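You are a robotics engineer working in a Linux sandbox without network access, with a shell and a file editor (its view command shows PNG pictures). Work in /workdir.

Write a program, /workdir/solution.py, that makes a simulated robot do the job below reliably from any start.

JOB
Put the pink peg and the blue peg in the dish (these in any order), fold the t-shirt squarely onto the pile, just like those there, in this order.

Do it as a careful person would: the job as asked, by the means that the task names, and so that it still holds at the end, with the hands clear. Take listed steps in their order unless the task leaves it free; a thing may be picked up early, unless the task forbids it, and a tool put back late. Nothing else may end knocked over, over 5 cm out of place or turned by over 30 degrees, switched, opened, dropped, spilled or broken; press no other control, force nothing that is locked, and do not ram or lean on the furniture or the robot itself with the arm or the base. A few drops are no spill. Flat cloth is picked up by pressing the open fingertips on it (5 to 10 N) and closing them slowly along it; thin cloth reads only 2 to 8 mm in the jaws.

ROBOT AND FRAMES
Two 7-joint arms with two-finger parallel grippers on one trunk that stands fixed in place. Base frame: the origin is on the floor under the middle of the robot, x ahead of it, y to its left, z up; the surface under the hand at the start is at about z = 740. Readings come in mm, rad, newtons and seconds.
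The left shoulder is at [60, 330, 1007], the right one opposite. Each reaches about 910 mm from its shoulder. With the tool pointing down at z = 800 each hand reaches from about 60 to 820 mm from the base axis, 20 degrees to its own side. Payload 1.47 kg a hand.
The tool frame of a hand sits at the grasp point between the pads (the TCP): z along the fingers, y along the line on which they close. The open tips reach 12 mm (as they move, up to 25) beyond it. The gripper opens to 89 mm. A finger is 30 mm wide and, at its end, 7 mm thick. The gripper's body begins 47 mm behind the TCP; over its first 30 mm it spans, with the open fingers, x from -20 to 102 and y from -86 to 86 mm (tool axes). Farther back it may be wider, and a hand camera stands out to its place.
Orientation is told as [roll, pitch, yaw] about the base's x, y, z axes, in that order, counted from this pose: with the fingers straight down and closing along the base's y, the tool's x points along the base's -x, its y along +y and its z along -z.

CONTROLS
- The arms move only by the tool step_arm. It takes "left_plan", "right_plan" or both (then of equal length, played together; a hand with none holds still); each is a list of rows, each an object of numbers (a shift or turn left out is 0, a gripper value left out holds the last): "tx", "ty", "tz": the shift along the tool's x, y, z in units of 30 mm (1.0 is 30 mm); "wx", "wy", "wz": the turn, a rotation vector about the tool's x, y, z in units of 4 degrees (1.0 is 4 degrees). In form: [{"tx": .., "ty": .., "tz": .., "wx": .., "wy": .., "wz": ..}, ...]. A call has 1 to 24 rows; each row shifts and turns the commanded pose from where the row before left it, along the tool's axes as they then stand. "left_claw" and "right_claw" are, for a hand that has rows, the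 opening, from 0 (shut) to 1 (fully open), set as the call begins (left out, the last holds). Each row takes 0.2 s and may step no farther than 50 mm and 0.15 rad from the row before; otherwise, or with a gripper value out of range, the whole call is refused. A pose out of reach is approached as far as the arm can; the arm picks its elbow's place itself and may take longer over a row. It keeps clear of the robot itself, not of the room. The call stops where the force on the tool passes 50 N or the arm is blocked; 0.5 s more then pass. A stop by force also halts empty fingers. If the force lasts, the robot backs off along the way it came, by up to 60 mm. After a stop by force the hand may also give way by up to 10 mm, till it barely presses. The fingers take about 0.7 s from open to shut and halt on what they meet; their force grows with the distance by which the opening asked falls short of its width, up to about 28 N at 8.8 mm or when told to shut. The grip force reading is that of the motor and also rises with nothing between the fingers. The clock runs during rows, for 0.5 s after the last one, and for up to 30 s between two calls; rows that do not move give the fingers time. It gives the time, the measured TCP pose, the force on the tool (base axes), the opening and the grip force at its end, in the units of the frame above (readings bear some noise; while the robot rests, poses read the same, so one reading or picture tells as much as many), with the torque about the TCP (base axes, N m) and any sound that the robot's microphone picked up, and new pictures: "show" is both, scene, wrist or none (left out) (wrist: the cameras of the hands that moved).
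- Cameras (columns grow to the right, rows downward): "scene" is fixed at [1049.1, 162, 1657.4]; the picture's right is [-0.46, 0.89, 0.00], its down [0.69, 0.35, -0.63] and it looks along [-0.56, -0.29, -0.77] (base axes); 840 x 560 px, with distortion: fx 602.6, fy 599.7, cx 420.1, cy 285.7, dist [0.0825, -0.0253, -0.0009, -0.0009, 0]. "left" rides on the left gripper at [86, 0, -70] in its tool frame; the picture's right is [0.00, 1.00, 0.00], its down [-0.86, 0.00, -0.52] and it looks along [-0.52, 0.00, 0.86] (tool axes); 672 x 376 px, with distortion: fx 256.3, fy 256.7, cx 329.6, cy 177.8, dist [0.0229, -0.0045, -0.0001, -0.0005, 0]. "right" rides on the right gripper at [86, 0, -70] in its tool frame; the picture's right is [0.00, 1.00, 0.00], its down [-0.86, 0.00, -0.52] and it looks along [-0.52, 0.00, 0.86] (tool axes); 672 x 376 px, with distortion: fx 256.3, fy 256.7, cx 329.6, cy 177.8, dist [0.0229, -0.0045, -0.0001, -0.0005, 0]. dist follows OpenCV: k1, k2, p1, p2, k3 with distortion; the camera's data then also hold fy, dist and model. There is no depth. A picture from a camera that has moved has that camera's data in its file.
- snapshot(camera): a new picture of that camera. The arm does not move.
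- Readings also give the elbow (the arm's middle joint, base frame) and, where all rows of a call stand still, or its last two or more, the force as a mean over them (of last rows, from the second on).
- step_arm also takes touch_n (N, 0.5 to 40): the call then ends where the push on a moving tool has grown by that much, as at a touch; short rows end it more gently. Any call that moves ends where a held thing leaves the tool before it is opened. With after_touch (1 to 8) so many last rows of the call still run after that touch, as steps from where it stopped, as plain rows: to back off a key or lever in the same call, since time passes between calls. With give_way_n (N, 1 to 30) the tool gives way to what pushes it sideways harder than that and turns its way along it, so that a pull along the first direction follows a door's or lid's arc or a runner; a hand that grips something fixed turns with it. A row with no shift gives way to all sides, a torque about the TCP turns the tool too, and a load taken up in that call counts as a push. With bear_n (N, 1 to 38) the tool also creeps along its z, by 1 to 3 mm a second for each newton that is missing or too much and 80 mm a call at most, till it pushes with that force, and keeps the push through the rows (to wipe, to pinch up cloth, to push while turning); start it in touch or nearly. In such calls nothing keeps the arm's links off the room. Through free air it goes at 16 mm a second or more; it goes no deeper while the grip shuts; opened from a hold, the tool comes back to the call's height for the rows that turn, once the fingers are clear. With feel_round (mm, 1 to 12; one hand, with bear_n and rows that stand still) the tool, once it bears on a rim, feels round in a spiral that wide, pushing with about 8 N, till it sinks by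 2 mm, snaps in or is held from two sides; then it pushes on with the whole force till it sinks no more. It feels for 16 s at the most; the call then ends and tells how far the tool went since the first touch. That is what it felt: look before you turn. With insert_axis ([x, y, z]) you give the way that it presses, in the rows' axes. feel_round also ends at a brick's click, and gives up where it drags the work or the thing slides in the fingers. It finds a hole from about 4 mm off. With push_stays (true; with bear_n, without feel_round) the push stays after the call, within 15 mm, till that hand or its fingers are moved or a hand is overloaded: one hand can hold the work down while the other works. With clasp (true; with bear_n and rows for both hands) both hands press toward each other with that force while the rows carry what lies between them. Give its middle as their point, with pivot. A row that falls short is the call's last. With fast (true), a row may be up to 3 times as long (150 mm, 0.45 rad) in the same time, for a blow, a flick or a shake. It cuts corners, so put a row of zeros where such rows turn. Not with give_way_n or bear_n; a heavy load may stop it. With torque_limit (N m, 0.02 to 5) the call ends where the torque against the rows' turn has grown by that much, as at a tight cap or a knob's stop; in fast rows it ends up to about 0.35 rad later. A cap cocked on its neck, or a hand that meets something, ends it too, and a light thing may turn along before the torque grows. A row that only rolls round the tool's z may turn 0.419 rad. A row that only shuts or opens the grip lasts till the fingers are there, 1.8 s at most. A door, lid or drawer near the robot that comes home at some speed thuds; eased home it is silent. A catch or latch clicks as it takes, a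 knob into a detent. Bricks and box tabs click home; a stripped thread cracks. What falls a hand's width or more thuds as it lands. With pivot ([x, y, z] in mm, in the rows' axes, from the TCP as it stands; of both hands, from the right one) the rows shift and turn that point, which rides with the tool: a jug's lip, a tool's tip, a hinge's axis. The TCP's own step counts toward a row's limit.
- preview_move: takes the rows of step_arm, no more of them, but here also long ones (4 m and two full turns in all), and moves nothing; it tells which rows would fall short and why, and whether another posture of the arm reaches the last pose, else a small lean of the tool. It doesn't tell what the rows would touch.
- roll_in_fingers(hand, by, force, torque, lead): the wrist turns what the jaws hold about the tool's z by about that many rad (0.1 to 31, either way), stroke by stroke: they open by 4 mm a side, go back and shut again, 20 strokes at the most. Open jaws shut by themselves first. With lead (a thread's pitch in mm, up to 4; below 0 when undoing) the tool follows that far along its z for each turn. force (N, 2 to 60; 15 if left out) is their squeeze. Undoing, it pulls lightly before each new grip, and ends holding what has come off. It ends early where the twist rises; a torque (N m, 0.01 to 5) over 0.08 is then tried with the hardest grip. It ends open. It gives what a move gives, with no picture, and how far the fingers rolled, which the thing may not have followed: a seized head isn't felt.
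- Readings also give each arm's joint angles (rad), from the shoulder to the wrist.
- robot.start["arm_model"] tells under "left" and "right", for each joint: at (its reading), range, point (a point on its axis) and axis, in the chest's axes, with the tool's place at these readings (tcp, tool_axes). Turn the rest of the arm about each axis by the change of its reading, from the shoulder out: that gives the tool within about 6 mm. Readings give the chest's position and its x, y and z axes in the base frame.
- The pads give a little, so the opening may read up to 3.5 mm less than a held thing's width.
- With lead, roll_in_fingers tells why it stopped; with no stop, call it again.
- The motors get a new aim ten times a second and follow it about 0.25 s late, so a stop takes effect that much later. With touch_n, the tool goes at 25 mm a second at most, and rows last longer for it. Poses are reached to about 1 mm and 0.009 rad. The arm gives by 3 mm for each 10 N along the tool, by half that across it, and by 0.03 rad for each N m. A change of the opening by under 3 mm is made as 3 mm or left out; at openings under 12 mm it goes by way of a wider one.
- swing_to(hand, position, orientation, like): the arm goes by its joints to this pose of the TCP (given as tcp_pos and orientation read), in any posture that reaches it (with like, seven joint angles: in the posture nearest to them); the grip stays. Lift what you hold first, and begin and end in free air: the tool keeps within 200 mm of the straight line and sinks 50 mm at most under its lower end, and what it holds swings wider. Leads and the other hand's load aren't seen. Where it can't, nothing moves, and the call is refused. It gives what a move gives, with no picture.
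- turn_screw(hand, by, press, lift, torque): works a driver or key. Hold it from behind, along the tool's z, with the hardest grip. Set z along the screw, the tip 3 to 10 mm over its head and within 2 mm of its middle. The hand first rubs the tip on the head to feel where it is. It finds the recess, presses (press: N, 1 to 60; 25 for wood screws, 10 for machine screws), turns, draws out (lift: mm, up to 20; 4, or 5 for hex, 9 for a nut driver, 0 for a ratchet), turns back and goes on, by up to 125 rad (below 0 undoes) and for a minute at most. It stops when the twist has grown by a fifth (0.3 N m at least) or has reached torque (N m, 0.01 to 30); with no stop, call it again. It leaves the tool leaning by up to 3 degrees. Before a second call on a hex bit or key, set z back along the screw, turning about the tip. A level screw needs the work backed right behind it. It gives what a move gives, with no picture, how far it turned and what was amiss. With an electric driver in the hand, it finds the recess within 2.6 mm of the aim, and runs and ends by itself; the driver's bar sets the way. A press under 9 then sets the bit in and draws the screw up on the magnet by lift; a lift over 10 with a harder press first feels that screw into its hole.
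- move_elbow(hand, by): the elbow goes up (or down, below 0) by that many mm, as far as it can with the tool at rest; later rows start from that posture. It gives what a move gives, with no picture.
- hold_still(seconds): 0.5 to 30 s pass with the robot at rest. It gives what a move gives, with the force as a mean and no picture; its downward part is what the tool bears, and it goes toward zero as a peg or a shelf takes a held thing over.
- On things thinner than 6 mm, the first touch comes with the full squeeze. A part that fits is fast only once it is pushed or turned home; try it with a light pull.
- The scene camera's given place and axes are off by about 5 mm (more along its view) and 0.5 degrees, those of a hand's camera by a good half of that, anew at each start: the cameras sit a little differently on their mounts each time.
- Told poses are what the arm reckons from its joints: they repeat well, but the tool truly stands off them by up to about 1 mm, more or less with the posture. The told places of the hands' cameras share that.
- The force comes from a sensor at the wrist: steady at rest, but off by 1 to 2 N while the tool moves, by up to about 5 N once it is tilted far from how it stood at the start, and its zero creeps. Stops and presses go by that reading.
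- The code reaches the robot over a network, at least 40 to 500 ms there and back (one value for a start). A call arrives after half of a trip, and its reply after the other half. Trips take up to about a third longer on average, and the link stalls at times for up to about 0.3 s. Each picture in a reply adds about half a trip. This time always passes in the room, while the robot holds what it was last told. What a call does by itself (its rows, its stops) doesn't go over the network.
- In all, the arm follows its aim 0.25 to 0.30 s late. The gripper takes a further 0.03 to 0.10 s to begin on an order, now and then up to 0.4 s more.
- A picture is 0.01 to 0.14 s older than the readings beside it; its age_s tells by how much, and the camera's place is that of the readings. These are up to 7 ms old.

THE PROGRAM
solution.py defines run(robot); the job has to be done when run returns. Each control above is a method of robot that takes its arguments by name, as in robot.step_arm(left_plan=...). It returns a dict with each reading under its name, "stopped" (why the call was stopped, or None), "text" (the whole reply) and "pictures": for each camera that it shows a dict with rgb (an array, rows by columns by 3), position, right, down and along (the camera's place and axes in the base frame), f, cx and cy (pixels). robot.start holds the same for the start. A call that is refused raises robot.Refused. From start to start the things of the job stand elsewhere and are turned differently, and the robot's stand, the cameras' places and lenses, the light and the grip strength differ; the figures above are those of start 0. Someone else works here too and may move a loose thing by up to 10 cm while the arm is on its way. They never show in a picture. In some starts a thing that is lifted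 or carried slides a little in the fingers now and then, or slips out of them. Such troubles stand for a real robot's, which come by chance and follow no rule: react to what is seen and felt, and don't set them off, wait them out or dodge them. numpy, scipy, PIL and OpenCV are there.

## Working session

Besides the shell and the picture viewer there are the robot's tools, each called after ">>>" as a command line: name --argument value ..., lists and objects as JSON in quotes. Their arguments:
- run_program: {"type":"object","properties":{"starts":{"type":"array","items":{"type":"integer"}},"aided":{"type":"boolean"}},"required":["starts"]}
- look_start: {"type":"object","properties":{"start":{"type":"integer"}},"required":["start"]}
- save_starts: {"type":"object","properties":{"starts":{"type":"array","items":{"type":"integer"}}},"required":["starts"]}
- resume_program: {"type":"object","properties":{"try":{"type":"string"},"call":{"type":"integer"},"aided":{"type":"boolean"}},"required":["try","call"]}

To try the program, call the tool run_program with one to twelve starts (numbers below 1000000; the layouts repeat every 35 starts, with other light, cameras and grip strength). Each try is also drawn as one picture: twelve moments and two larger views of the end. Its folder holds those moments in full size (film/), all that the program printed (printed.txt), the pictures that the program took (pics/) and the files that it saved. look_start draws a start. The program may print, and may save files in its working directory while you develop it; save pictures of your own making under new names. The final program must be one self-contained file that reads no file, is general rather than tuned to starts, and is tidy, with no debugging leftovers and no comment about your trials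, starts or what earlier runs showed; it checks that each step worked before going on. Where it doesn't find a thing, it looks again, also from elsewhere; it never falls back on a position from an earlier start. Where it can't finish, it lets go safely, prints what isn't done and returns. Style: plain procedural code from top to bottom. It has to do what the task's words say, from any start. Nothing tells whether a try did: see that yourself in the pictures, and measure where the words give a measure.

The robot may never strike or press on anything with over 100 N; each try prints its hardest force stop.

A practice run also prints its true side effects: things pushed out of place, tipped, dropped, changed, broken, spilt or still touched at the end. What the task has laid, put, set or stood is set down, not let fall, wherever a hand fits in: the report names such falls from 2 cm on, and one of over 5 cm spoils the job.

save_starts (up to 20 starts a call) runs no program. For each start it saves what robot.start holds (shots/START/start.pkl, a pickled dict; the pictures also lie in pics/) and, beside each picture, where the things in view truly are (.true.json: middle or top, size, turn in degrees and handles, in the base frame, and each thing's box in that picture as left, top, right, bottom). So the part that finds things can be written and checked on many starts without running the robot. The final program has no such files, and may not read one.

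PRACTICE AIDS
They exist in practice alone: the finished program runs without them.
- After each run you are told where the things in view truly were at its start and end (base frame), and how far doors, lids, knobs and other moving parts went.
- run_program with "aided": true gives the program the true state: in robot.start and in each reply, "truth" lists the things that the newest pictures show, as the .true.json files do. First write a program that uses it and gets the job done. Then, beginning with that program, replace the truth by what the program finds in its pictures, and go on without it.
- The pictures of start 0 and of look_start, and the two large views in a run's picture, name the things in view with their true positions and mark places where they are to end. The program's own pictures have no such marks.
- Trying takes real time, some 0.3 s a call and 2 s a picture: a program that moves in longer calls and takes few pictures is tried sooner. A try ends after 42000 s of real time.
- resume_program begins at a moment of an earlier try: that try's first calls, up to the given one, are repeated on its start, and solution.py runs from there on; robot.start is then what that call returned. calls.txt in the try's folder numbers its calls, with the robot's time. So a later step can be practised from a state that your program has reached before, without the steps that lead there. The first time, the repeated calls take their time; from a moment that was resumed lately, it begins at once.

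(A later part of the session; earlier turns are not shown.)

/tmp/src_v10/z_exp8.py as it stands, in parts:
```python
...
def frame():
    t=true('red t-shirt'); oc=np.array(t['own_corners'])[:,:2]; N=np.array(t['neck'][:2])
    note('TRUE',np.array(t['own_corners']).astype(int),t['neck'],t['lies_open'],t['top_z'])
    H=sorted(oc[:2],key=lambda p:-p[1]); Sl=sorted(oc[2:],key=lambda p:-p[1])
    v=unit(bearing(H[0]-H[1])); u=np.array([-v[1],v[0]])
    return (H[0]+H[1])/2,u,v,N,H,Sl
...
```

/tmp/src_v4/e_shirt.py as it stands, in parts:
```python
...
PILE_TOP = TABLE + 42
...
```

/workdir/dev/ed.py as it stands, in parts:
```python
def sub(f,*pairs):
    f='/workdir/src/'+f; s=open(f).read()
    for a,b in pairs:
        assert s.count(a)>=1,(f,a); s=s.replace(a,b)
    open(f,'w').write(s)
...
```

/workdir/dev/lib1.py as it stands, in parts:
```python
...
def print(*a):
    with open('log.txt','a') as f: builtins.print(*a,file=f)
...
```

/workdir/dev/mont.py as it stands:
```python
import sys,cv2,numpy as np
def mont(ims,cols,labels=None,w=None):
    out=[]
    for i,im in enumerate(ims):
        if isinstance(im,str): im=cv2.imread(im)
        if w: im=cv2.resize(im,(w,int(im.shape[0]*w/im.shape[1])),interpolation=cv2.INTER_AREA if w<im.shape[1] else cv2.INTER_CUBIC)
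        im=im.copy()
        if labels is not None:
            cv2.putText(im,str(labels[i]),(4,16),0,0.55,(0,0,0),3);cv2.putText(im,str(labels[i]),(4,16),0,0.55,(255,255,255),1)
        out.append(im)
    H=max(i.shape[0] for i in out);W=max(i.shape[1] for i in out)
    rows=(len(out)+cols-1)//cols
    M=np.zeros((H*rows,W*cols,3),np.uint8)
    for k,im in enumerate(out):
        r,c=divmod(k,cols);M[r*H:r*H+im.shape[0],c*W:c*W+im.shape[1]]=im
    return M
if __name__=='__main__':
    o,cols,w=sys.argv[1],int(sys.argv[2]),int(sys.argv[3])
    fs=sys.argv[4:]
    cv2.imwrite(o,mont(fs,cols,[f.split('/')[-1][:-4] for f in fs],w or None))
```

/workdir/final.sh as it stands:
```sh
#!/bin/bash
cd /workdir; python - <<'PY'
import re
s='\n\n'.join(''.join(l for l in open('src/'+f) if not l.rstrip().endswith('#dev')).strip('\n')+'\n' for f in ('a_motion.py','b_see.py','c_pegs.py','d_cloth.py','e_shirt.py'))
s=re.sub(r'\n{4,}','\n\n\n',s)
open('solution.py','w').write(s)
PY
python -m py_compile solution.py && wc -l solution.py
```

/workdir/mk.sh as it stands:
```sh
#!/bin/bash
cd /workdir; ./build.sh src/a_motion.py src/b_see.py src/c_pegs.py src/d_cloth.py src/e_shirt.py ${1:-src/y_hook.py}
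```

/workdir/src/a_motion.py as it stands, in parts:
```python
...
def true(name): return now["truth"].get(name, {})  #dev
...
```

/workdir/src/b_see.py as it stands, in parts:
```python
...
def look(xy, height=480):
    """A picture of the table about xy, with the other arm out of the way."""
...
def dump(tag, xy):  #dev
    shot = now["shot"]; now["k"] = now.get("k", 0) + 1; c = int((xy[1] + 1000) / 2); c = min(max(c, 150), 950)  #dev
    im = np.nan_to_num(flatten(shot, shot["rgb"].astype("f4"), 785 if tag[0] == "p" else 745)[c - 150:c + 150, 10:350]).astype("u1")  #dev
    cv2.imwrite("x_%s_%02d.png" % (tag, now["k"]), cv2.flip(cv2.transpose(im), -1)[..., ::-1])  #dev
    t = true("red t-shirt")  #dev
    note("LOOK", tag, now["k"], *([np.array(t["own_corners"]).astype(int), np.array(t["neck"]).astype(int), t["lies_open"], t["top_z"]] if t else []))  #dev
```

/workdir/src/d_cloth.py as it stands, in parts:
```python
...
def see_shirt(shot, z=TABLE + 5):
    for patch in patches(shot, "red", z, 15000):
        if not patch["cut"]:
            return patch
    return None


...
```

```bash
cd /workdir && cat src/e_shirt.py
```

```text
# ---------------------------------------------------------------- spreading the shirt

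def reach_to(hand, xy):
    return length(np.asarray(xy)[:2] - SHOULDER[hand][:2])


def draw_sleeve_over(outline, sleeve, dish):
    """Draws the left sleeve out of the heap, to where the left hand reaches it. Gives the shirt's new place."""
    hand = "left" if reach_to("left", sleeve) < 660 else "right"
    xy, pointing = corner_grip(hand, outline, sleeve, INSET)
    goal = np.array([570, min(max(-30, xy[1] + 230), dish["outline"][:, 1].min() - 110)])
    if pinch({hand: (xy, pointing)}, 36):
        carry({hand: [[*(xy + [0, 30]), TABLE + 100], [max(xy[0], 620), (xy[1] + goal[1]) / 2, TABLE + 110],
                      [*(goal + [10, -60]), TABLE + 50], [*goal, TABLE + 8]]})
    let_go([hand], (0, 15), opening=40)
    return goal - [-40, 160]


def draw_taut(frame, half):
    """Moves the hands apart till the cloth pulls at them. Gives half their distance then."""
    across = np.append(unit(frame[1] + 90), 0)
    tension = lambda: (force_on("right") - force_on("left")) @ across / 2
    slack = tension()
    while holds_cloth(BOTH) and half < 270 and tension() < slack + 1.0:
        stride = 15 if tension() < slack + 0.35 and half < 210 else 7
        move({hand: pose_of(hand) + [*(side * stride * across), 0, 0, 0] for hand, side in OUTWARD.items()})
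        half += stride
    note("HALF", half)  #dev
    return half - 6


def spread_by_sleeves(frame, outline):
    """Hangs the shirt from its sleeves and lays it down toward the robot, so that its hem lies open."""
    grips = {hand: corner_grip(hand, outline, sleeve, inset)
             for hand, sleeve, inset in zip(BOTH, far_corners(outline), (INSET, INSET + 4))}
    if pinch(grips, 36):
        frame = place_in(frame, 0, -10), frame[1]
        left, right = (tips_of(hand)[:2] for hand in BOTH)
        half, middle = min(length(left - right) / 2, 185), (left + right) / 2
        legs = [side_routes((middle, bearing(left - right) - 90), [(0, half, TABLE + 170)]),
                side_routes(((middle + place_in(frame, 150, 0)) / 2, frame[1]), [(0, half, TABLE + 400)]),
                side_routes(frame, [(150, 185, TABLE + 410)])]
        carry({hand: [leg[hand][0] for leg in legs] for hand in BOTH}, side_headings(frame))
        half = draw_taut(frame, 185)
        laying = [(along, half, TABLE + height) for along, height in ((290, 370), (240, 290), (-25, 80), (-100, 12))]
        carry(side_routes(frame, laying), side_headings(frame))
    let_go(BOTH, opening=40)


def see_hem(frame, outline):
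    """A frame at the middle of the hem if that lies open at the far end, else None."""
    for turn in (0, 25, -25):
        left, right = (outermost(outline, frame[1] + turn + 45 * side) for side in (1, -1))
        hem = (left + right) / 2, bearing(left - right) - 90
        points = seen_from(hem, outline)
        edge = spans(points, 0, np.linspace(-130, 130, 14))[:, 1]
        widths = np.ptp(spans(points, 1, [-30, -60, -90]), axis=1)
        note("HEM", hem[0], hem[1], length(left - right), np.ptp(edge), widths)  #dev
        if (270 < length(left - right) < 350 and np.ptp(edge) < 30 and (np.abs(widths - 315) < 40).all()
                and points[:, 0].min() < -245):
            return hem
    return None


def spread_by_hem(frame, outline, hem):
    """Hangs the shirt from its hem and lays it down away from the robot."""
    half = np.ptp(spans(seen_from(hem, outline), 1, [-20])) / 2 - 20
    edges = spans(seen_from(hem, outline), 0, [half, -half])[:, 1]
    grips, headings = {}, side_headings(frame)
    for (hand, side), edge in zip(OUTWARD.items(), edges):
        nearest = place_in(frame, -240, side * half) - SHOULDER[hand][:2]
        if side * (headings[hand] - bearing(nearest)) > 175:
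            headings[hand] -= 180 * side
        grips[hand] = place_in(hem, edge - 10, side * half), headings[hand] + hem[1] - frame[1]
    if pinch(grips, 40):
        body = -np.median(spans(seen_from(hem, outline), 0, np.linspace(-70, 70, 9))[:, 0])
        legs = lambda frame, stations: side_routes(frame, [(along, half + 2, TABLE + up) for along, up in stations])
        if body > 340:
            carry(legs(hem, [(-110, 150), (-300, 360), (-380, 450)]))
        else:
            carry(legs(hem, [(-110, 150), (40 - body, body - 35), (10 - body, body), (30 - body, 450)]))
        carry(legs(frame, [(-240, 450), (-228, 405), (140, 45), (200, 10)]), headings)
    let_go(BOTH, 20 * unit(frame[1]))


def flat_frame(frame, outline):
    """The shirt's own frame if it lies spread out, its origin midway between collar and hem; else None."""
    frame = see_hem(frame, outline)
    if frame is None:
        return None
    frame = centred(frame, outline, -220, -25)
    collar, hem = ends_of(frame, outline)
    widths = np.ptp(spans(seen_from(frame, outline), 1, np.linspace(hem - 220, hem - 25, 8)), axis=1)
    note("FLAT", frame[0], frame[1], hem - collar, widths)  #dev
    if hem - collar < 395 or np.abs(widths - 320).max() > 25:
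        return None
    return place_in(frame, (collar + hem) / 2, 0), frame[1]


def collar_frame(frame, outline):
    """The frame turned onto the collar's middle, or None unless both tips of the collar stand out from the outline."""
    points = seen_from(frame, outline)
    halves = [points[np.abs(points[:, 1] - 50 * side) < 35] for side in (1, -1)]
    tips = np.array([half[half[:, 0] < half[:, 0].min() + 2].mean(axis=0) for half in halves])
    middle = tips.mean(axis=0)
    note("NECK", *tips, spans(points, 0, middle[1:])[0, 0])  #dev
    if not 70 < np.ptp(tips[:, 1]) < 120 or spans(points, 0, middle[1:])[0, 0] < tips[:, 0].max() + 3:
        return None
    return shifted(frame, [middle[0], -middle[0]], [0.7 * middle[1], 0])


def spread_shirt(pile, dish):
    """Gives the frame and the outline of the shirt once it lies flat, or None."""
    by_sleeves, by_hem = choose_frames(pile, dish)
    frame, hint = by_hem, (700, pile["middle"][1] - 80)
    now["tag"] = "heap"  #dev
    for attempt in range(7):
        outline = find_shirt(hint)
        if outline is None:
            return None
        flat, hem = flat_frame(frame, outline), see_hem(frame, outline)
        if flat is not None and (collar_frame(flat, outline) or attempt >= 4):
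            return collar_frame(flat, outline) or flat, outline
        if hem is not None:
            frame, hint = by_hem, by_hem[0]
            spread_by_hem(frame, outline, hem)
            now["tag"] = "flat"  #dev
        elif reach_to("left", far_corners(outline)[0]) > 720 or length(np.subtract(*far_corners(outline))) < 290:
            hint = draw_sleeve_over(outline, far_corners(outline)[0], dish)
            now["tag"] = "drag"  #dev
        else:
            frame, hint = by_sleeves, by_sleeves[0]
            spread_by_sleeves(frame, outline)
            now["tag"] = "F"  #dev
    return None


# ---------------------------------------------------------------- folding

def crease_seen(hand, frame, side):
    """How far out the hand's camera sees the crease beside the chest, or None."""
    cloth = patches(picture(hand), "red", TABLE + 8, 5000)
    dump("held", frame[0])  #dev
    if not cloth:
        return None
    edge = side_edge(frame, np.vstack([part["outline"] for part in cloth]), side, np.arange(-160, -30, 10))
    edge = edge[(edge > 65) & (edge < 135)]
    note("HELD", side, edge.astype(int))  #dev
    return np.median(edge) if len(edge) > 4 else None


def fold_in(frame, side, grip, goal, opening, rest, crease=None):
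    """Pinches the shirt's side at `grip` (along, across) and turns it over onto `goal`.

    With `crease`, the hand looks just before it lands and draws on till the crease lies that far out.
    """
    grip, goal = (place_in(frame, along, side * across) for along, across in (grip, goal))
    inward = -side * unit(frame[1] + 90)
    hand = min(BOTH, key=lambda hand: max(reach_to(hand, grip), reach_to(hand, goal) - 70, 690) - side * OUTWARD[hand])
    done = pinch({hand: (grip, frame[1])}, opening, thick=25)
    if done:
        route = gable(hand, goal, rest)
        if crease:
            carry({hand: route[:-1]}, step=35)
            route, seen = route[-1:], crease_seen(hand, frame, side)
            if seen is not None:
                route[0, :2] += np.clip(2 * (seen - 5 - crease), -10, 45) * inward
        carry({hand: route}, step=35)
        done = holds_cloth([hand])
    let_go([hand], 8 * inward, 30)
    return done


def side_grip(frame, outline, side, alongs, inset, things):
    """The outermost place (along, across) inside that side's edge where the fingers are clear of the things."""
    edge = np.convolve(side_edge(frame, outline, side, alongs), np.ones(5) / 5, "valid")
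    places = [(along, out - inset - extra) for along, out in zip(alongs[2:], edge) for extra in range(0, 60, 4)]
    room = lambda place: min(gap_to(thing, place_in(frame, place[0], side * place[1])) for thing in things)
    return np.array(max(places, key=lambda place: place[1] + 3 * min(0, room(place) - 45)))


def fold_side(frame, outline, side, things):
    """Folds a side onto the back, the sleeve and then the hem's corner. Gives the new frame and outline, or None."""
    collar, hem = ends_of(frame, outline)
    by_sleeve, by_hem = np.arange(collar + 80, collar + 165, 4), np.arange(hem - 90, hem - 8, 4)
    stations, misses = np.linspace(-30, 180, 15), 0
    for _ in range(5):
        inset, opening = (8, 24) if misses == 0 else (12, 34)
        if side_edge(frame, outline, side, by_sleeve).max() > 125:
            grip = side_grip(frame, outline, side, by_sleeve, inset, things)
            goal = grip[0], 2 * (CREASE + 5 - 3 * side) - grip[1] + opening / 2
            done = fold_in(frame, side, grip, goal, opening, 20, CREASE)
            now["tag"] = "side" + "rl"[side > 0] + "2"  #dev
        elif side_edge(frame, outline, side, by_hem).max() > 112:
            grip = side_grip(frame, outline, side, by_hem, inset - 3, things)
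            at_corner = grip[0] < hem - 30 or grip[1] > 122
            goal = hem - 18, 2 * HEM_CREASE - (BODY_HALF - 25 if at_corner else grip[1]) + opening / 2
            done = fold_in(frame, side, grip, goal, opening, 11)
            now["tag"] = "side" + "rl"[side > 0] + "3"  #dev
        else:
            return frame, outline
        misses = 0 if done else misses + 1
        before, outline = outline, find_shirt(frame[0])
        if outline is None:
            break
        moved = side_edge(frame, outline, -side, stations) - side_edge(frame, before, -side, stations)
        frame = shifted(frame, stations, -side * moved)
        note("SIDE", side, now["tag"][-1], done, grip, frame[0], frame[1], *[side_edge(frame, outline, s, np.linspace(-180, 180, 7)).astype(int) for s in (1, -1)], true("red t-shirt").get("top_z"))  #dev
    return None


def turn_hem_over(frame, outline, inset):
    """Turns the hem's half of the strip over toward the collar, its middle onto the chest's middle line."""
    collar, hem = ends_of(frame, outline)
    right, left = np.median(spans(seen_from(frame, outline), 1, [hem - 15, hem - 25, hem - 35]), axis=0)
    half = np.clip((left - right) / 2 - 22, 58, 65)
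    places = [(left + right) / 2 + side * half for side in (1, -1)]
    edges = spans(seen_from(frame, outline), 0, places)[:, 1] - inset
    note("STRIP", frame[0], frame[1], collar, hem, left, right, edges)  #dev
    if pinch({hand: (place_in(frame, edge, across), frame[1] + 90 * OUTWARD[hand])
              for hand, edge, across in zip(BOTH, edges, places)}, thick=25):
        carry({hand: gable(hand, place_in(frame, 2 * (collar + FOLD_AT) - edge, OUTWARD[hand] * half), 15)
               for hand, edge in zip(BOTH, edges)}, step=35)
    let_go(BOTH, -20 * unit(frame[1]))


def fold_in_half(frame, outline):
    """Folds the strip into a packet. Gives its frame and outline, or None."""
    for inset in (10, 18, 26):
        collar = ends_of(frame, outline)[0]
        frame = centred(frame, outline, collar + 50, collar + FOLD_AT)
        turn_hem_over(frame, outline, inset)
        now["tag"] = "fold"  #dev
        outline = find_shirt(place_in(frame, -80, 0))
        if outline is None:
            return None
        if np.ptp(ends_of(frame, outline)) < 270:
            return frame, outline
    return None


# ---------------------------------------------------------------- onto the pile

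def find_pile(hint):
    pile = search(see_pile, hint)
    return pile and (see_pile(look(pile["middle"], 400)) or pile)


def pile_frame(hint):
    """The pile's frame, or None; `along` runs away from the robot, toward the collars."""
    pile = find_pile(hint)
    return pile and (pile["middle"], wrap(2 * pile["axis"]) / 2)


def laying_routes(frame, size, half=GRIP_HALF):
    """Routes that lower a hanging packet onto the frame's far end and lay it down toward the robot."""
    return side_routes(frame, [(along - size / 2, half, PILE_TOP + height) for along, height in
                               ((size + 25, 245), (size + 25, 200), (size - 29, 165), (74, 50), (24, 20))])


def left_laying_poses(frame):
    """The left hand's poses along its laying route."""
    return [tips_at("left", point[:2], point[2], frame[1] + 90) for point in laying_routes(frame, 216)["left"]]


def shortfall(frame):
    """How far to the left of the frame the packet would have to lie for the left hand to lay it there."""
    for aside in range(0, 200, 5):
        if all(overreach("left", pose) <= 0 for pose in left_laying_poses((place_in(frame, 0, aside), frame[1]))):
            break
    return aside


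def push(hand, begin, end, z, heading, slant, opening):
    """Comes down at `begin` and pushes on to `end` with the fingertips at the height z, slanted that way."""
    way = unit(bearing(end - begin))
    fingers = tool_axes(heading, slant * way)[:, 2] * tip_reach(opening)
    first, last = (make_pose(hand, [*xy, z] - fingers, heading, slant * way) for xy in (begin, end))
    park(OTHER[hand])
    if approach(hand, first) and move({hand: raised(first, 35)}, opening=opening):
        move({hand: [first, last]}, step=8, touch_n=15)
        move({hand: [pose_of(hand) + [*(-back * way), up, 0, 0, 0] for back, up in ((30, 4), (45, 130))]}, step=30)


def slide_pile(frame, by):
    """Slides the pile that far to the left along the table, with both fingertips against its lowest shirt."""
    side = -np.sign(by)
    touch = side * (PILE_WIDTH / 2 + 10)
    push("right", place_in(frame, 0, touch + 35 * side), place_in(frame, 0, touch + by), TABLE + 10,
         frame[1] + 90 * side, 20, FULL_OPENING)


def lay_on_pile(frame, outline, goal, opening, least):
    """Lifts the packet by its fold and lays it at the goal toward the robot, its collar up.

    False, with the packet left on the table, unless both jaws hold at least `least` mm of it.
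    The more the left hand has to lean to reach the goal, the farther out and the more slanted it grips.
    """
    near, far = ends_of(frame, outline)
    frame = centred(frame, outline, near + 45, far - 35)
    slant = max(length(pose[4:]) for pose in left_laying_poses(goal))
    aside, toe = np.interp(slant, [35, 65], [0, 6]), np.interp(slant, [30, 50], [TOE, 20])
    frame, goal = ((place_in(each, 0, aside), each[1]) for each in (frame, goal))
    half, points = GRIP_HALF + aside, seen_from(frame, outline)
    edges = spans(points, 0, [half, -half])[:, 1]
    size = edges.mean() - points[:, 0].min()
    note("PACKET", frame[0], frame[1], size, np.ptp(spans(points, 1, np.linspace(near + 40, far - 15, 5)), axis=1), "PILE", *goal, true("folded yellow t-shirt").get("centre"), true("folded yellow t-shirt").get("yaw"), "slant", slant)  #dev
    grips = {hand: (place_in(frame, edge + 10 - opening / 2, side * half), frame[1] + 90 * side)
             for (hand, side), edge in zip(OUTWARD.items(), edges)}
    held = pinch(grips, opening, thick=45, toes={"left": toe, "right": TOE}) and holds_cloth(BOTH, least)
    toes = {"left": toe + TOE_IN, "right": TOE + TOE_IN}
    lifting = [(edges.mean() - back, half, TABLE + up) for back, up in ((12, 15), (30, 70), (60, 160), (100, 302))]
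    if held:
        carry(side_routes(frame, lifting[1:2]), toes=toes, step=35)
        held = holds_cloth(BOTH)
        carry(side_routes(frame, lifting[2:] if held else lifting[:1]), toes=toes, step=35)
    if held:
        laying = laying_routes(goal, size, half)
        carry({hand: route[:1] for hand, route in laying.items()}, side_headings(goal), toes, step=30)
        cv2.imwrite("y_hang.png", call("snapshot", camera="scene")["pictures"]["scene"]["rgb"][..., ::-1])  #dev
        carry({hand: route[1:] for hand, route in laying.items()}, side_headings(goal), toes, step=30)
    let_go(BOTH, -20 * unit(goal[1]) * held, 44)
    return held


def see_packet(frame):
    """The shirt as it lies on the pile, or None."""
    packet = see_shirt(look(frame[0], 400), PILE_TOP + 10)
    dump("pile", frame[0])  #dev
    if packet: points = seen_from(frame, packet["outline"]); note("END", points.min(axis=0), points.max(axis=0), *spans(points, 1, np.linspace(-80, 60, 8)).T.astype(int), true("red t-shirt").get("top_z"), true("folded yellow t-shirt").get("centre"), true("folded yellow t-shirt").get("yaw"))  #dev
    return packet


def worst_bulge(frame, outline):
    """What stands out most from the lines between the packet's corners: how far, its side, its place on that line."""
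    stations, bulges = seen_from(frame, outline)[:, 0].min() + np.arange(27, 193, 5), []
    for side in (1, -1):
        edge = side_edge(frame, outline, side, stations)
        line = np.linspace(edge[:3].min(), edge[-4:].min(), len(edge))
        peak = edge - line > (edge - line).max() - 3
        bulges.append(((edge - line).max(), side, place_in(frame, stations[peak].mean(), side * line[peak].mean())))
    note("BULGE", *bulges[0], *bulges[1])  #dev
    return max(bulges, key=lambda bulge: bulge[0])


def tidy_packet(frame):
    """Tucks in what sticks out at the packet's sides. True if it then lies squarely on the pile."""
    for tucks_left in (3, 2, 1, 0):
        packet = see_packet(frame)
        if packet is None:
            return False
        points = seen_from(frame, packet["outline"])
        misfit = np.abs(np.array([-points.min(axis=0), points.max(axis=0)]) - [PILE_LENGTH / 2, PILE_WIDTH / 2]).max()
        bulge, side, place = worst_bulge(frame, packet["outline"])
        if bulge < 11 or misfit > 45 or not tucks_left:
            return bulge < 15 and misfit < 25
        out = side * unit(frame[1] + 90)
        push(nearer_hand(place + 130 * out), place + (bulge + 35) * out, place - 8 * out, PILE_TOP + 5, frame[1], 30, 0)


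def slide_back(frame, home):
    """True once the pile, with the packet on it, stands at `home` again."""
    for slides_left in (3, 2, 1, 0):
        astray = seen_from(frame, home[0])[1]
        if astray > -20 or not slides_left:
            return astray > -40
        slide_pile(frame, astray)
        packet = see_packet((place_in(frame, 0, astray), frame[1]))
        if packet is None:
            return False
        frame = packet["middle"], frame[1]


def put_on_pile(frame, outline, hint):
    """Gives None when done, else the step that failed. A pile out of the left hand's reach is slid nearer and back."""
    home = goal = pile_frame(hint)
    for _ in range(2):
        if goal and shortfall(goal) > 15:
            room = seen_from(goal, outline)[:, 1].min() - PILE_WIDTH / 2 - 30
            by = np.clip(room, shortfall(goal) + 10, shortfall(goal) + 60)
            slide_pile(goal, by)
            goal = pile_frame(place_in(goal, 0, by))
    if goal is None:
        return "finding the pile"
    for opening, least in PACKET_GRIPS:
        if outline is None or lay_on_pile(frame, outline, goal, opening, least):
            break
        outline = find_shirt(place_in(frame, -80, 0))
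    neat, back = tidy_packet(goal), slide_back(goal, home)
    if not neat:
        return "laying it squarely on the pile"
    return None if back else "sliding the pile back to its place"


def fold_shirt_onto_pile():
    """Gives None when done, else the step that failed."""
    dish, pile = search(see_dish, now["dish"]), find_pile((480, -400))
    if pile is None or dish is None:
        return "finding the pile and the dish"
    shirt = spread_shirt(pile, dish)
    if shirt is None:
        return "spreading it"
    for side in (-1, 1):
        shirt = fold_side(*shirt, side, (pile, dish))
        if shirt is None:
            return "folding its sides in"
    shirt = fold_in_half(*shirt)
    if shirt is None:
        return "folding it in half"
    return put_on_pile(*shirt, pile["middle"])


def put_pegs_in_dish():
    """Gives the colours of the pegs that are not in the dish."""
    asides = {"pink": 13.5, "blue": -13.5}
    done = {colour: put_peg_in_dish(colour, asides[colour]) for colour in ("pink", "blue", "pink")}
    return [colour for colour in done if not done[colour]]


def run(robot):
    now.update(robot=robot, reading=robot.start, dish=np.array([480.0, 400.0]), mat={})
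    now.update(n=0, truth={t["name"]: t for t in robot.start.get("truth") or []})  #dev
    if dev_hook(robot): return  #dev
    for colour in put_pegs_in_dish():
        print(f"Not done: the {colour} peg is not in the dish.")
    failed = fold_shirt_onto_pile()
    if failed:
        print(f"Not done with the t-shirt: {failed} failed.")
    for hand in BOTH:
        park(hand)
```

```bash
cd /workdir && cp -r src /tmp/src_v11 && PYTHONPATH=dev python - <<'PY'
from ed import *
sub('e_shirt.py',
('''    packet = see_shirt(look(frame[0], 400), PILE_TOP + 10)
    dump("pile", frame[0])  #dev
''','''    packet = see_shirt(look(frame[0], 400), PILE_TOP + 10)  #dev
    dump("pile", frame[0])  #dev
'''),
('''true("folded yellow t-shirt").get("yaw"))  #dev
    return packet
''','''true("folded yellow t-shirt").get("yaw"))  #dev
    return packet  #dev
    return see_shirt(look(frame[0], 400), PILE_TOP + 10)
'''),
('''    """Gives the colours of the pegs that are not in the dish."""
''','''    """Gives the colours of the pegs that are not in the dish. The first is checked again once the second is in."""
'''))
PY
./mk.sh && for s in 1053 1064 1075; do K=0 python dev/replay.py 019 $s 2>&1 | tail -3; done; cat dev/replay.py | head -60
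```

```text
built
Not done with the t-shirt: laying it squarely on the pile failed.
# replay.py run start : runs solution.py kinematically on the shirt pictures of an earlier try
import sys,inspect;sys.path.insert(0,'/workdir/dev')
from pic import *
import fake
run,s=sys.argv[1],int(sys.argv[2]); K=int(os.environ.get("K",0))
L=open(f'/workdir/runs/{run}_start{s}/log.txt').read().split('\n'); P=pics(run,s)
seq=[P[sum('PIC' in l for l in L[:i])-1] for i,l in enumerate(L) if l.startswith('LOOK')]
os.makedirs(f'/tmp/fake_start{s+35*K}',exist_ok=True);os.chdir(f'/tmp/fake_start{s+35*K}');open('log.txt','w')
class Fk(fake.Fake):
    def snapshot(s,camera):
        fn=[x.function for x in inspect.stack()]
        if {'find_shirt','crease_seen','see_packet'}&set(fn): return {'pictures':{camera:shot(seq.pop(0) if len(seq)>1 else seq[0])}}
        return {'pictures':{camera:s.start['pictures']['scene']}}
S.put_peg_in_dish=lambda *a:True
if len(sys.argv)>3: S.shortfall=lambda *a:int(sys.argv[3])
S.run(Fk(s%35))
```

```bash
cd /workdir && ./final.sh && grep -n "#dev\|truth\|note(\|dump(\|import os" solution.py; awk 'length>120' solution.py | wc -l; python -m pyflakes solution.py 2>/dev/null; md5sum solution.py; cp solution.py /tmp/final_v11.py; sed -n '/^def see_packet/,/^def worst/p' solution.py; python -c "
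print([l+35*35 for l in (14,19,1,3,9,10,17,22,6,25,29,34)])"
```

```text
1089 solution.py
0
7f2e4377551548960c1196c3de0bcfbc  solution.py
def see_packet(frame):
    """The shirt as it lies on the pile, or None."""
    return see_shirt(look(frame[0], 400), PILE_TOP + 10)


def worst_bulge(frame, outline):
[1239, 1244, 1226, 1228, 1234, 1235, 1242, 1247, 1231, 1250, 1254, 1259]
```

>>> run_program --starts '[1239,1244,1226,1228,1234,1235,1242,1247,1231,1250,1254,1259]' --aided false

```text
start 1239: the program ran to its end; ended at 373 s after 204 calls; force stops 0; side effects: none; picture: runs/027_start1239/film.png
truly, at the start (base frame, mm): pink peg middle [273.0, 164.0, 754.0], turned -114.0 degrees; line dish top [487.0, 82.0, 744.0], turned -98.0 degrees; blue peg middle [337.0, 135.0, 754.0], turned -114.0 degrees; red t-shirt middle [719.0, -598.0, 772.0], its own corners (two of the hem, then the upper outer ends) [[642.0, -616.0, 741.0], [712.0, -596.0, 741.0], [784.0, -688.0, 741.0], [653.0, -531.0, 741.0]], the middle of its top edge [806.0, -607.0, 745.0], 21% lying open; dish middle [487.0, 82.0, 760.0], turned -98.0 degrees; wooden mat middle [305.0, 149.0, 743.0], turned -114.0 degrees; folded yellow t-shirt middle [352.0, -591.0, 771.0], turned -103.0 degrees; folded blue t-shirt middle [362.0, -593.0, 750.0], turned -105.0 degrees
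truly, at the end (base frame, mm): pink peg middle [464.0, 84.0, 752.0], turned -99.0 degrees; line dish top [483.0, 82.0, 744.0], turned -99.0 degrees; blue peg middle [494.0, 79.0, 752.0], turned -98.0 degrees; red t-shirt middle [334.0, -589.0, 795.0], its own corners (two of the hem, then the upper outer ends) [[446.0, -504.0, 758.0], [405.0, -649.0, 794.0], [331.0, -657.0, 800.0], [345.0, -637.0, 795.0]], the middle of its top edge [446.0, -621.0, 783.0], 29% lying open; folded yellow t-shirt middle [346.0, -594.0, 771.0], turned -103.0 degrees; folded blue t-shirt middle [355.0, -599.0, 750.0], turned -103.0 degrees

start 1244: the program ran to its end; ended at 388 s after 224 calls; force stops 0; side effects: none; picture: runs/027_start1244/film.png
truly, at the start (base frame, mm): pink peg middle [332.0, 116.0, 754.0], turned -17.0 degrees; line dish top [557.0, 101.0, 744.0], turned -79.0 degrees; blue peg middle [353.0, 183.0, 754.0], turned -17.0 degrees; red t-shirt middle [711.0, -599.0, 772.0], its own corners (two of the hem, then the upper outer ends) [[634.0, -584.0, 741.0], [706.0, -594.0, 741.0], [735.0, -707.0, 741.0], [677.0, -511.0, 741.0]], the middle of its top edge [787.0, -642.0, 745.0], 21% lying open; folded yellow t-shirt middle [411.0, -578.0, 771.0], turned -71.0 degrees; dish middle [557.0, 101.0, 760.0], turned -79.0 degrees; folded blue t-shirt middle [420.0, -568.0, 750.0], turned -74.0 degrees; wooden mat middle [343.0, 149.0, 743.0], turned -17.0 degrees
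truly, at the end (base frame, mm): pink peg middle [543.0, 97.0, 752.0], turned -80.0 degrees; line dish top [558.0, 101.0, 744.0], turned -79.0 degrees; blue peg middle [573.0, 102.0, 752.0], turned -81.0 degrees; red t-shirt middle [401.0, -581.0, 797.0], its own corners (two of the hem, then the upper outer ends) [[450.0, -468.0, 794.0], [451.0, -634.0, 795.0], [470.0, -608.0, 786.0], [399.0, -546.0, 797.0]], the middle of its top edge [518.0, -534.0, 776.0], 29% lying open; folded yellow t-shirt middle [407.0, -579.0, 771.0], turned -71.0 degrees; folded blue t-shirt middle [416.0, -575.0, 750.0], turned -71.0 degrees

start 1226: the program ran to its end; ended at 341 s after 199 calls; force stops 0; side effects: none; picture: runs/027_start1226/film.png
truly, at the start (base frame, mm): pink peg middle [412.0, 266.0, 754.0], turned 39.0 degrees; line dish top [581.0, 273.0, 744.0], turned -75.0 degrees; blue peg middle [368.0, 321.0, 754.0], turned 39.0 degrees; red t-shirt middle [792.0, -503.0, 772.0], its own corners (two of the hem, then the upper outer ends) [[717.0, -529.0, 741.0], [785.0, -502.0, 741.0], [866.0, -585.0, 741.0], [719.0, -444.0, 741.0]], the middle of its top edge [879.0, -503.0, 745.0], 21% lying open; wooden mat middle [390.0, 293.0, 743.0], turned 39.0 degrees; folded yellow t-shirt middle [385.0, -437.0, 771.0], turned -87.0 degrees; folded blue t-shirt middle [397.0, -431.0, 750.0], turned -89.0 degrees; dish middle [581.0, 273.0, 760.0], turned -75.0 degrees
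truly, at the end (base frame, mm): pink peg middle [562.0, 265.0, 752.0], turned -77.0 degrees; line dish top [579.0, 272.0, 744.0], turned -76.0 degrees; blue peg middle [591.0, 271.0, 752.0], turned -75.0 degrees; red t-shirt middle [377.0, -433.0, 797.0], its own corners (two of the hem, then the upper outer ends) [[454.0, -379.0, 789.0], [435.0, -464.0, 786.0], [378.0, -456.0, 803.0], [381.0, -404.0, 796.0]], the middle of its top edge [503.0, -430.0, 781.0], 30% lying open; folded yellow t-shirt middle [385.0, -437.0, 771.0], turned -87.0 degrees; folded blue t-shirt middle [397.0, -431.0, 750.0], turned -89.0 degrees

start 1228: the program ran to its end; ended at 310 s after 186 calls; force stops 0; side effects: none; picture: runs/027_start1228/film.png
truly, at the start (base frame, mm): pink peg middle [293.0, 204.0, 754.0], turned -101.0 degrees; line dish top [533.0, 175.0, 744.0], turned -61.0 degrees; blue peg middle [361.0, 191.0, 754.0], turned -101.0 degrees; red t-shirt middle [682.0, -564.0, 772.0], its own corners (two of the hem, then the upper outer ends) [[611.0, -598.0, 741.0], [675.0, -563.0, 741.0], [766.0, -637.0, 741.0], [603.0, -514.0, 741.0]], the middle of its top edge [769.0, -553.0, 745.0], 20% lying open; wooden mat middle [327.0, 198.0, 743.0], turned -101.0 degrees; dish middle [533.0, 175.0, 760.0], turned -61.0 degrees; folded yellow t-shirt middle [384.0, -492.0, 771.0], turned -95.0 degrees; folded blue t-shirt middle [394.0, -494.0, 750.0], turned -98.0 degrees
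truly, at the end (base frame, mm): pink peg middle [519.0, 166.0, 752.0], turned -61.0 degrees; line dish top [533.0, 175.0, 744.0], turned -61.0 degrees; blue peg middle [545.0, 181.0, 752.0], turned -61.0 degrees; red t-shirt middle [368.0, -487.0, 798.0], its own corners (two of the hem, then the upper outer ends) [[462.0, -436.0, 793.0], [441.0, -528.0, 788.0], [389.0, -542.0, 801.0], [367.0, -462.0, 804.0]], the middle of its top edge [479.0, -481.0, 783.0], 26% lying open; folded yellow t-shirt middle [384.0, -492.0, 771.0], turned -95.0 degrees; folded blue t-shirt middle [394.0, -494.0, 750.0], turned -98.0 degrees

start 1234: the program ran to its end; ended at 325 s after 199 calls; force stops 0; side effects: none; picture: runs/027_start1234/film.png
truly, at the start (base frame, mm): pink peg middle [340.0, 196.0, 754.0], turned 135.0 degrees; line dish top [536.0, 128.0, 744.0], turned -94.0 degrees; blue peg middle [291.0, 146.0, 754.0], turned 135.0 degrees; red t-shirt middle [628.0, -569.0, 772.0], its own corners (two of the hem, then the upper outer ends) [[549.0, -576.0, 741.0], [621.0, -566.0, 741.0], [679.0, -667.0, 741.0], [572.0, -494.0, 741.0]], the middle of its top edge [712.0, -590.0, 745.0], 21% lying open; folded yellow t-shirt middle [386.0, -486.0, 771.0], turned -95.0 degrees; folded blue t-shirt middle [395.0, -488.0, 750.0], turned -98.0 degrees; wooden mat middle [316.0, 171.0, 743.0], turned 135.0 degrees; dish middle [536.0, 128.0, 760.0], turned -94.0 degrees
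truly, at the end (base frame, mm): pink peg middle [523.0, 128.0, 752.0], turned 87.0 degrees; line dish top [537.0, 128.0, 744.0], turned -94.0 degrees; blue peg middle [553.0, 126.0, 752.0], turned 85.0 degrees; red t-shirt middle [377.0, -486.0, 797.0], its own corners (two of the hem, then the upper outer ends) [[482.0, -402.0, 785.0], [442.0, -512.0, 787.0], [373.0, -553.0, 796.0], [386.0, -445.0, 793.0]], the middle of its top edge [497.0, -498.0, 783.0], 29% lying open; folded yellow t-shirt middle [386.0, -486.0, 771.0], turned -95.0 degrees; folded blue t-shirt middle [395.0, -488.0, 750.0], turned -98.0 degrees

start 1235: the program ran to its end; ended at 353 s after 188 calls; force stops 0; side effects: none; picture: runs/027_start1235/film.png
truly, at the start (base frame, mm): pink peg middle [299.0, 188.0, 754.0], turned -61.0 degrees; line dish top [531.0, 236.0, 744.0], turned -104.0 degrees; blue peg middle [360.0, 222.0, 754.0], turned -61.0 degrees; red t-shirt middle [706.0, -523.0, 772.0], its own corners (two of the hem, then the upper outer ends) [[628.0, -509.0, 741.0], [701.0, -518.0, 741.0], [731.0, -631.0, 741.0], [672.0, -436.0, 741.0]], the middle of its top edge [782.0, -566.0, 745.0], 21% lying open; folded yellow t-shirt middle [387.0, -454.0, 771.0], turned -108.0 degrees; dish middle [531.0, 236.0, 760.0], turned -104.0 degrees; folded blue t-shirt middle [396.0, -453.0, 750.0], turned -110.0 degrees; wooden mat middle [329.0, 205.0, 743.0], turned -61.0 degrees
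truly, at the end (base frame, mm): pink peg middle [509.0, 242.0, 752.0], turned 74.0 degrees; line dish top [528.0, 237.0, 744.0], turned -105.0 degrees; blue peg middle [538.0, 235.0, 752.0], turned 75.0 degrees; red t-shirt middle [363.0, -445.0, 796.0], its own corners (two of the hem, then the upper outer ends) [[464.0, -435.0, 792.0], [416.0, -501.0, 807.0], [385.0, -518.0, 797.0], [369.0, -430.0, 790.0]], the middle of its top edge [471.0, -459.0, 784.0], 27% lying open; folded yellow t-shirt middle [387.0, -454.0, 771.0], turned -108.0 degrees; folded blue t-shirt middle [396.0, -453.0, 750.0], turned -110.0 degrees

start 1242: the program ran to its end; ended at 331 s after 186 calls; force stops 0; side effects: none; picture: runs/027_start1242/film.png
truly, at the start (base frame, mm): pink peg middle [335.0, 261.0, 754.0], turned 120.0 degrees; line dish top [546.0, 217.0, 744.0], turned -64.0 degrees; blue peg middle [274.0, 227.0, 754.0], turned 120.0 degrees; red t-shirt middle [722.0, -566.0, 772.0], its own corners (two of the hem, then the upper outer ends) [[647.0, -541.0, 741.0], [718.0, -560.0, 741.0], [731.0, -676.0, 741.0], [700.0, -474.0, 741.0]], the middle of its top edge [792.0, -619.0, 745.0], 20% lying open; dish middle [546.0, 217.0, 760.0], turned -64.0 degrees; wooden mat middle [305.0, 244.0, 743.0], turned 120.0 degrees; folded yellow t-shirt middle [336.0, -476.0, 771.0], turned -94.0 degrees; folded blue t-shirt middle [346.0, -477.0, 750.0], turned -97.0 degrees
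truly, at the end (base frame, mm): pink peg middle [533.0, 208.0, 752.0], turned 116.0 degrees; line dish top [546.0, 217.0, 744.0], turned -64.0 degrees; blue peg middle [559.0, 222.0, 752.0], turned 117.0 degrees; red t-shirt middle [332.0, -475.0, 796.0], its own corners (two of the hem, then the upper outer ends) [[421.0, -440.0, 788.0], [409.0, -517.0, 790.0], [350.0, -534.0, 790.0], [346.0, -441.0, 800.0]], the middle of its top edge [448.0, -494.0, 781.0], 27% lying open; folded yellow t-shirt middle [336.0, -476.0, 771.0], turned -94.0 degrees; folded blue t-shirt middle [346.0, -477.0, 750.0], turned -97.0 degrees

start 1247: the program ran to its end; ended at 361 s after 184 calls; force stops 0; side effects: none; picture: runs/027_start1247/film.png
truly, at the start (base frame, mm): pink peg middle [380.0, 180.0, 754.0], turned 92.0 degrees; line dish top [520.0, 275.0, 744.0], turned -97.0 degrees; blue peg middle [310.0, 178.0, 754.0], turned 92.0 degrees; red t-shirt middle [733.0, -543.0, 772.0], its own corners (two of the hem, then the upper outer ends) [[656.0, -524.0, 741.0], [727.0, -537.0, 741.0], [751.0, -651.0, 741.0], [703.0, -453.0, 741.0]], the middle of its top edge [806.0, -589.0, 745.0], 21% lying open; wooden mat middle [345.0, 179.0, 743.0], turned 92.0 degrees; folded yellow t-shirt middle [350.0, -433.0, 771.0], turned -77.0 degrees; folded blue t-shirt middle [361.0, -421.0, 750.0], turned -80.0 degrees; dish middle [520.0, 275.0, 760.0], turned -97.0 degrees
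truly, at the end (base frame, mm): pink peg middle [496.0, 279.0, 752.0], turned -97.0 degrees; line dish top [517.0, 275.0, 744.0], turned -96.0 degrees; blue peg middle [531.0, 273.0, 752.0], turned 84.0 degrees; red t-shirt middle [340.0, -437.0, 797.0], its own corners (two of the hem, then the upper outer ends) [[397.0, -390.0, 786.0], [420.0, -457.0, 795.0], [392.0, -485.0, 796.0], [346.0, -451.0, 799.0]], the middle of its top edge [457.0, -401.0, 783.0], 28% lying open; folded yellow t-shirt middle [350.0, -433.0, 771.0], turned -77.0 degrees; folded blue t-shirt middle [361.0, -421.0, 750.0], turned -80.0 degrees

start 1231: the program ran to its end; ended at 378 s after 196 calls; force stops 0; side effects: none; picture: runs/027_start1231/film.png
truly, at the start (base frame, mm): pink peg middle [324.0, 598.0, 754.0], turned -108.0 degrees; line dish top [539.0, 518.0, 744.0], turned -101.0 degrees; blue peg middle [390.0, 576.0, 754.0], turned -108.0 degrees; red t-shirt middle [697.0, -201.0, 772.0], its own corners (two of the hem, then the upper outer ends) [[618.0, -194.0, 741.0], [691.0, -197.0, 741.0], [732.0, -306.0, 741.0], [655.0, -117.0, 741.0]], the middle of its top edge [777.0, -236.0, 745.0], 21% lying open; wooden mat middle [357.0, 587.0, 743.0], turned -108.0 degrees; folded yellow t-shirt middle [396.0, -110.0, 771.0], turned -86.0 degrees; folded blue t-shirt middle [408.0, -103.0, 750.0], turned -89.0 degrees
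truly, at the end (base frame, mm): pink peg middle [523.0, 523.0, 752.0], turned -101.0 degrees; line dish top [539.0, 518.0, 744.0], turned -101.0 degrees; blue peg middle [552.0, 516.0, 752.0], turned -101.0 degrees; red t-shirt middle [385.0, -113.0, 795.0], its own corners (two of the hem, then the upper outer ends) [[454.0, -32.0, 788.0], [469.0, -204.0, 793.0], [425.0, -153.0, 790.0], [395.0, -94.0, 796.0]], the middle of its top edge [508.0, -104.0, 783.0], 30% lying open; wooden mat middle [357.0, 587.0, 743.0], turned -108.0 degrees; dish middle [539.0, 518.0, 760.0], turned -101.0 degrees

start 1250: the program ran to its end; ended at 356 s after 204 calls; force stops 0; side effects: none; picture: runs/027_start1250/film.png
truly, at the start (base frame, mm): pink peg middle [319.0, 396.0, 754.0], turned -96.0 degrees; line dish top [551.0, 416.0, 744.0], turned -69.0 degrees; blue peg middle [388.0, 389.0, 754.0], turned -96.0 degrees; red t-shirt middle [739.0, -283.0, 772.0], its own corners (two of the hem, then the upper outer ends) [[664.0, -259.0, 741.0], [734.0, -278.0, 741.0], [750.0, -393.0, 741.0], [716.0, -192.0, 741.0]], the middle of its top edge [809.0, -335.0, 745.0], 21% lying open; folded yellow t-shirt middle [354.0, -176.0, 771.0], turned -102.0 degrees; folded blue t-shirt middle [364.0, -177.0, 750.0], turned -105.0 degrees; wooden mat middle [354.0, 393.0, 743.0], turned -96.0 degrees; dish middle [551.0, 416.0, 760.0], turned -69.0 degrees
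truly, at the end (base frame, mm): pink peg middle [537.0, 407.0, 752.0], turned 110.0 degrees; line dish top [551.0, 416.0, 744.0], turned -69.0 degrees; blue peg middle [564.0, 416.0, 752.0], turned 109.0 degrees; red t-shirt middle [345.0, -172.0, 796.0], its own corners (two of the hem, then the upper outer ends) [[429.0, -142.0, 787.0], [411.0, -244.0, 794.0], [356.0, -239.0, 798.0], [351.0, -156.0, 798.0]], the middle of its top edge [464.0, -195.0, 783.0], 28% lying open; wooden mat middle [351.0, 394.0, 743.0], turned -96.0 degrees; dish middle [551.0, 416.0, 760.0], turned -69.0 degrees

start 1254: the program ran to its end; ended at 304 s after 176 calls; force stops 0; side effects: none; picture: runs/027_start1254/film.png
truly, at the start (base frame, mm): pink peg middle [355.0, 514.0, 754.0], turned -20.0 degrees; line dish top [608.0, 588.0, 744.0], turned -93.0 degrees; blue peg middle [380.0, 580.0, 754.0], turned -20.0 degrees; red t-shirt middle [727.0, -136.0, 772.0], its own corners (two of the hem, then the upper outer ends) [[656.0, -172.0, 741.0], [719.0, -135.0, 741.0], [812.0, -207.0, 741.0], [646.0, -87.0, 741.0]], the middle of its top edge [813.0, -124.0, 745.0], 21% lying open; folded yellow t-shirt middle [431.0, 8.0, 771.0], turned -60.0 degrees; folded blue t-shirt middle [437.0, 12.0, 750.0], turned -63.0 degrees; wooden mat middle [367.0, 547.0, 743.0], turned -20.0 degrees; dish middle [608.0, 588.0, 760.0], turned -93.0 degrees
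truly, at the end (base frame, mm): pink peg middle [587.0, 591.0, 752.0], turned 89.0 degrees; line dish top [605.0, 588.0, 744.0], turned -92.0 degrees; blue peg middle [616.0, 591.0, 752.0], turned 91.0 degrees; red t-shirt middle [423.0, -1.0, 796.0], its own corners (two of the hem, then the upper outer ends) [[455.0, 129.0, 790.0], [518.0, 13.0, 787.0], [482.0, -46.0, 791.0], [408.0, -14.0, 791.0]], the middle of its top edge [528.0, 64.0, 783.0], 29% lying open; wooden mat middle [368.0, 547.0, 743.0], turned -20.0 degrees; dish middle [605.0, 588.0, 760.0], turned -92.0 degrees

start 1259: the program ran to its end; ended at 423 s after 215 calls; force stops 0; side effects: none; picture: runs/027_start1259/film.png
truly, at the start (base frame, mm): pink peg middle [400.0, 519.0, 754.0], turned 17.0 degrees; line dish top [579.0, 490.0, 744.0], turned -117.0 degrees; blue peg middle [379.0, 586.0, 754.0], turned 17.0 degrees; red t-shirt middle [743.0, -240.0, 772.0], its own corners (two of the hem, then the upper outer ends) [[664.0, -229.0, 741.0], [737.0, -236.0, 741.0], [771.0, -347.0, 741.0], [705.0, -154.0, 741.0]], the middle of its top edge [820.0, -280.0, 745.0], 21% lying open; folded yellow t-shirt middle [449.0, -197.0, 771.0], turned -99.0 degrees; wooden mat middle [390.0, 552.0, 743.0], turned 17.0 degrees; folded blue t-shirt middle [459.0, -200.0, 750.0], turned -101.0 degrees
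truly, at the end (base frame, mm): pink peg middle [566.0, 499.0, 752.0], turned 63.0 degrees; line dish top [579.0, 490.0, 744.0], turned -117.0 degrees; blue peg middle [591.0, 486.0, 752.0], turned 64.0 degrees; red t-shirt middle [432.0, -198.0, 797.0], its own corners (two of the hem, then the upper outer ends) [[510.0, -180.0, 789.0], [488.0, -268.0, 789.0], [475.0, -263.0, 798.0], [422.0, -205.0, 793.0]], the middle of its top edge [557.0, -209.0, 783.0], 28% lying open; wooden mat middle [390.0, 552.0, 743.0], turned 17.0 degrees; dish middle [579.0, 490.0, 760.0], turned -117.0 degrees
```

```bash
cd /workdir; S="1239 1244 1226 1228 1234 1235 1242 1247 1231 1250 1254 1259"; for s in $S; do echo $s $(cat runs/027_start$s/printed.txt); done; ls runs/027_start1239 runs/027_start1239/film; cat dev/endv.py dev/sidev.py dev/cmp.py dev/pic.py
```

```text
1239
1244
1226
1228
1234
1235
1242
1247
1231
1250
1254
1259
runs/027_start1239:
calls.txt
film
film.png
pics
printed.txt
solution.py

runs/027_start1239/film:
00_0s.png
01_21s.png
02_43s.png
03_62s.png
04_91s.png
05_112s.png
06_141s.png
07_171s.png
08_217s.png
09_255s.png
10_319s.png
11_373s.png
import sys,glob,json;sys.path.insert(0,'/workdir/dev')
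from mont import *
run=sys.argv[1]; ims=[];lab=[]
for s in sys.argv[2:]:
    fs=sorted(glob.glob(f'/workdir/runs/{run}_start{s}/pics/*.png'))
    im=cv2.imread(fs[-1]); m=(im[...,2].astype(int)-im[...,1]>55)&(im[...,2].astype(int)-im[...,0]>55)&(im[...,0].astype(int)-im[...,1]>-22)
    ys,xs=np.nonzero(m); cx,cy=int(np.median(xs)),int(np.median(ys))
    im=cv2.copyMakeBorder(im,120,120,120,120,0)[cy+20:cy+220,cx+20:cx+220]
    ims.append(cv2.resize(im,None,fx=2.4,fy=2.4,interpolation=cv2.INTER_CUBIC));lab.append(s)
cv2.imwrite('/workdir/viz/a.jpg',mont(ims,4,lab,360))
import sys,glob;sys.path.insert(0,'/workdir/dev')
from mont import *
run=sys.argv[1]; ims=[];lab=[]
for s in sys.argv[2:]:
    im=cv2.imread(sorted(glob.glob(f'/workdir/runs/{run}_start{s}/film/*.png'))[-1]); I=im.astype(int)
    m=((I[...,2]-I[...,1]>55)&(I[...,2]-I[...,0]>55)&(I[...,0]-I[...,1]>-15)).astype('u1')
    m[:im.shape[0]//6]=0
    n,l,st,ce=cv2.connectedComponentsWithStats(cv2.morphologyEx(m,cv2.MORPH_CLOSE,np.ones((5,5)))); k=1+st[1:,4].argmax(); cx,cy=map(int,ce[k])
    r=im.shape[1]//11
    im=cv2.copyMakeBorder(im,r,r,r,r,0)[cy:cy+2*r,cx:cx+2*r]
    ims.append(cv2.resize(im,(400,400),interpolation=cv2.INTER_CUBIC));lab.append(s)
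cv2.imwrite('/workdir/viz/a.jpg',mont(ims,4,lab,400))
import sys,glob,cv2,numpy as np
rows=[]
for d in sys.argv[1:]:
    d='runs/'+d.replace('_','_start')
    p=sorted(glob.glob(d+'/pics/*right.png')+glob.glob(d+'/pics/*left.png'))[-1]
    im=cv2.imread(p); r=im.astype(int); m=((r[...,2]-r[...,1]>55)&(r[...,1]-r[...,0]<25)).astype('u1'); ys,xs=np.nonzero(m); cy,cx=int(np.median(ys)),int(np.median(xs))
    im=cv2.copyMakeBorder(im,110,110,110,110,0); t=cv2.resize(im[cy:cy+220,cx:cx+220],(480,480),interpolation=cv2.INTER_CUBIC)
    cv2.putText(t,d[5:],(2,14),0,0.5,(255,255,255),1); rows.append(t)
while len(rows)>4 and len(rows)%4: rows.append(rows[0]*0)
cv2.imwrite('viz/a.jpg',np.vstack([np.hstack(rows[i:i+4]) for i in range(0,len(rows),4)]))
import sys,json,glob,os,cv2,numpy as np
sys.path.insert(0,'/workdir');sys.path.insert(0,'/workdir/dev')
import solution as S
def shot(f):
    d=json.load(open(f[:-4]+'.json')); d['rgb']=cv2.imread(f)[...,::-1]; return d
def pics(run,s): return sorted(f for f in glob.glob(f'/workdir/runs/{run}_start{s}/pics/*.png') if not f.split('/')[-1].startswith('000'))
```

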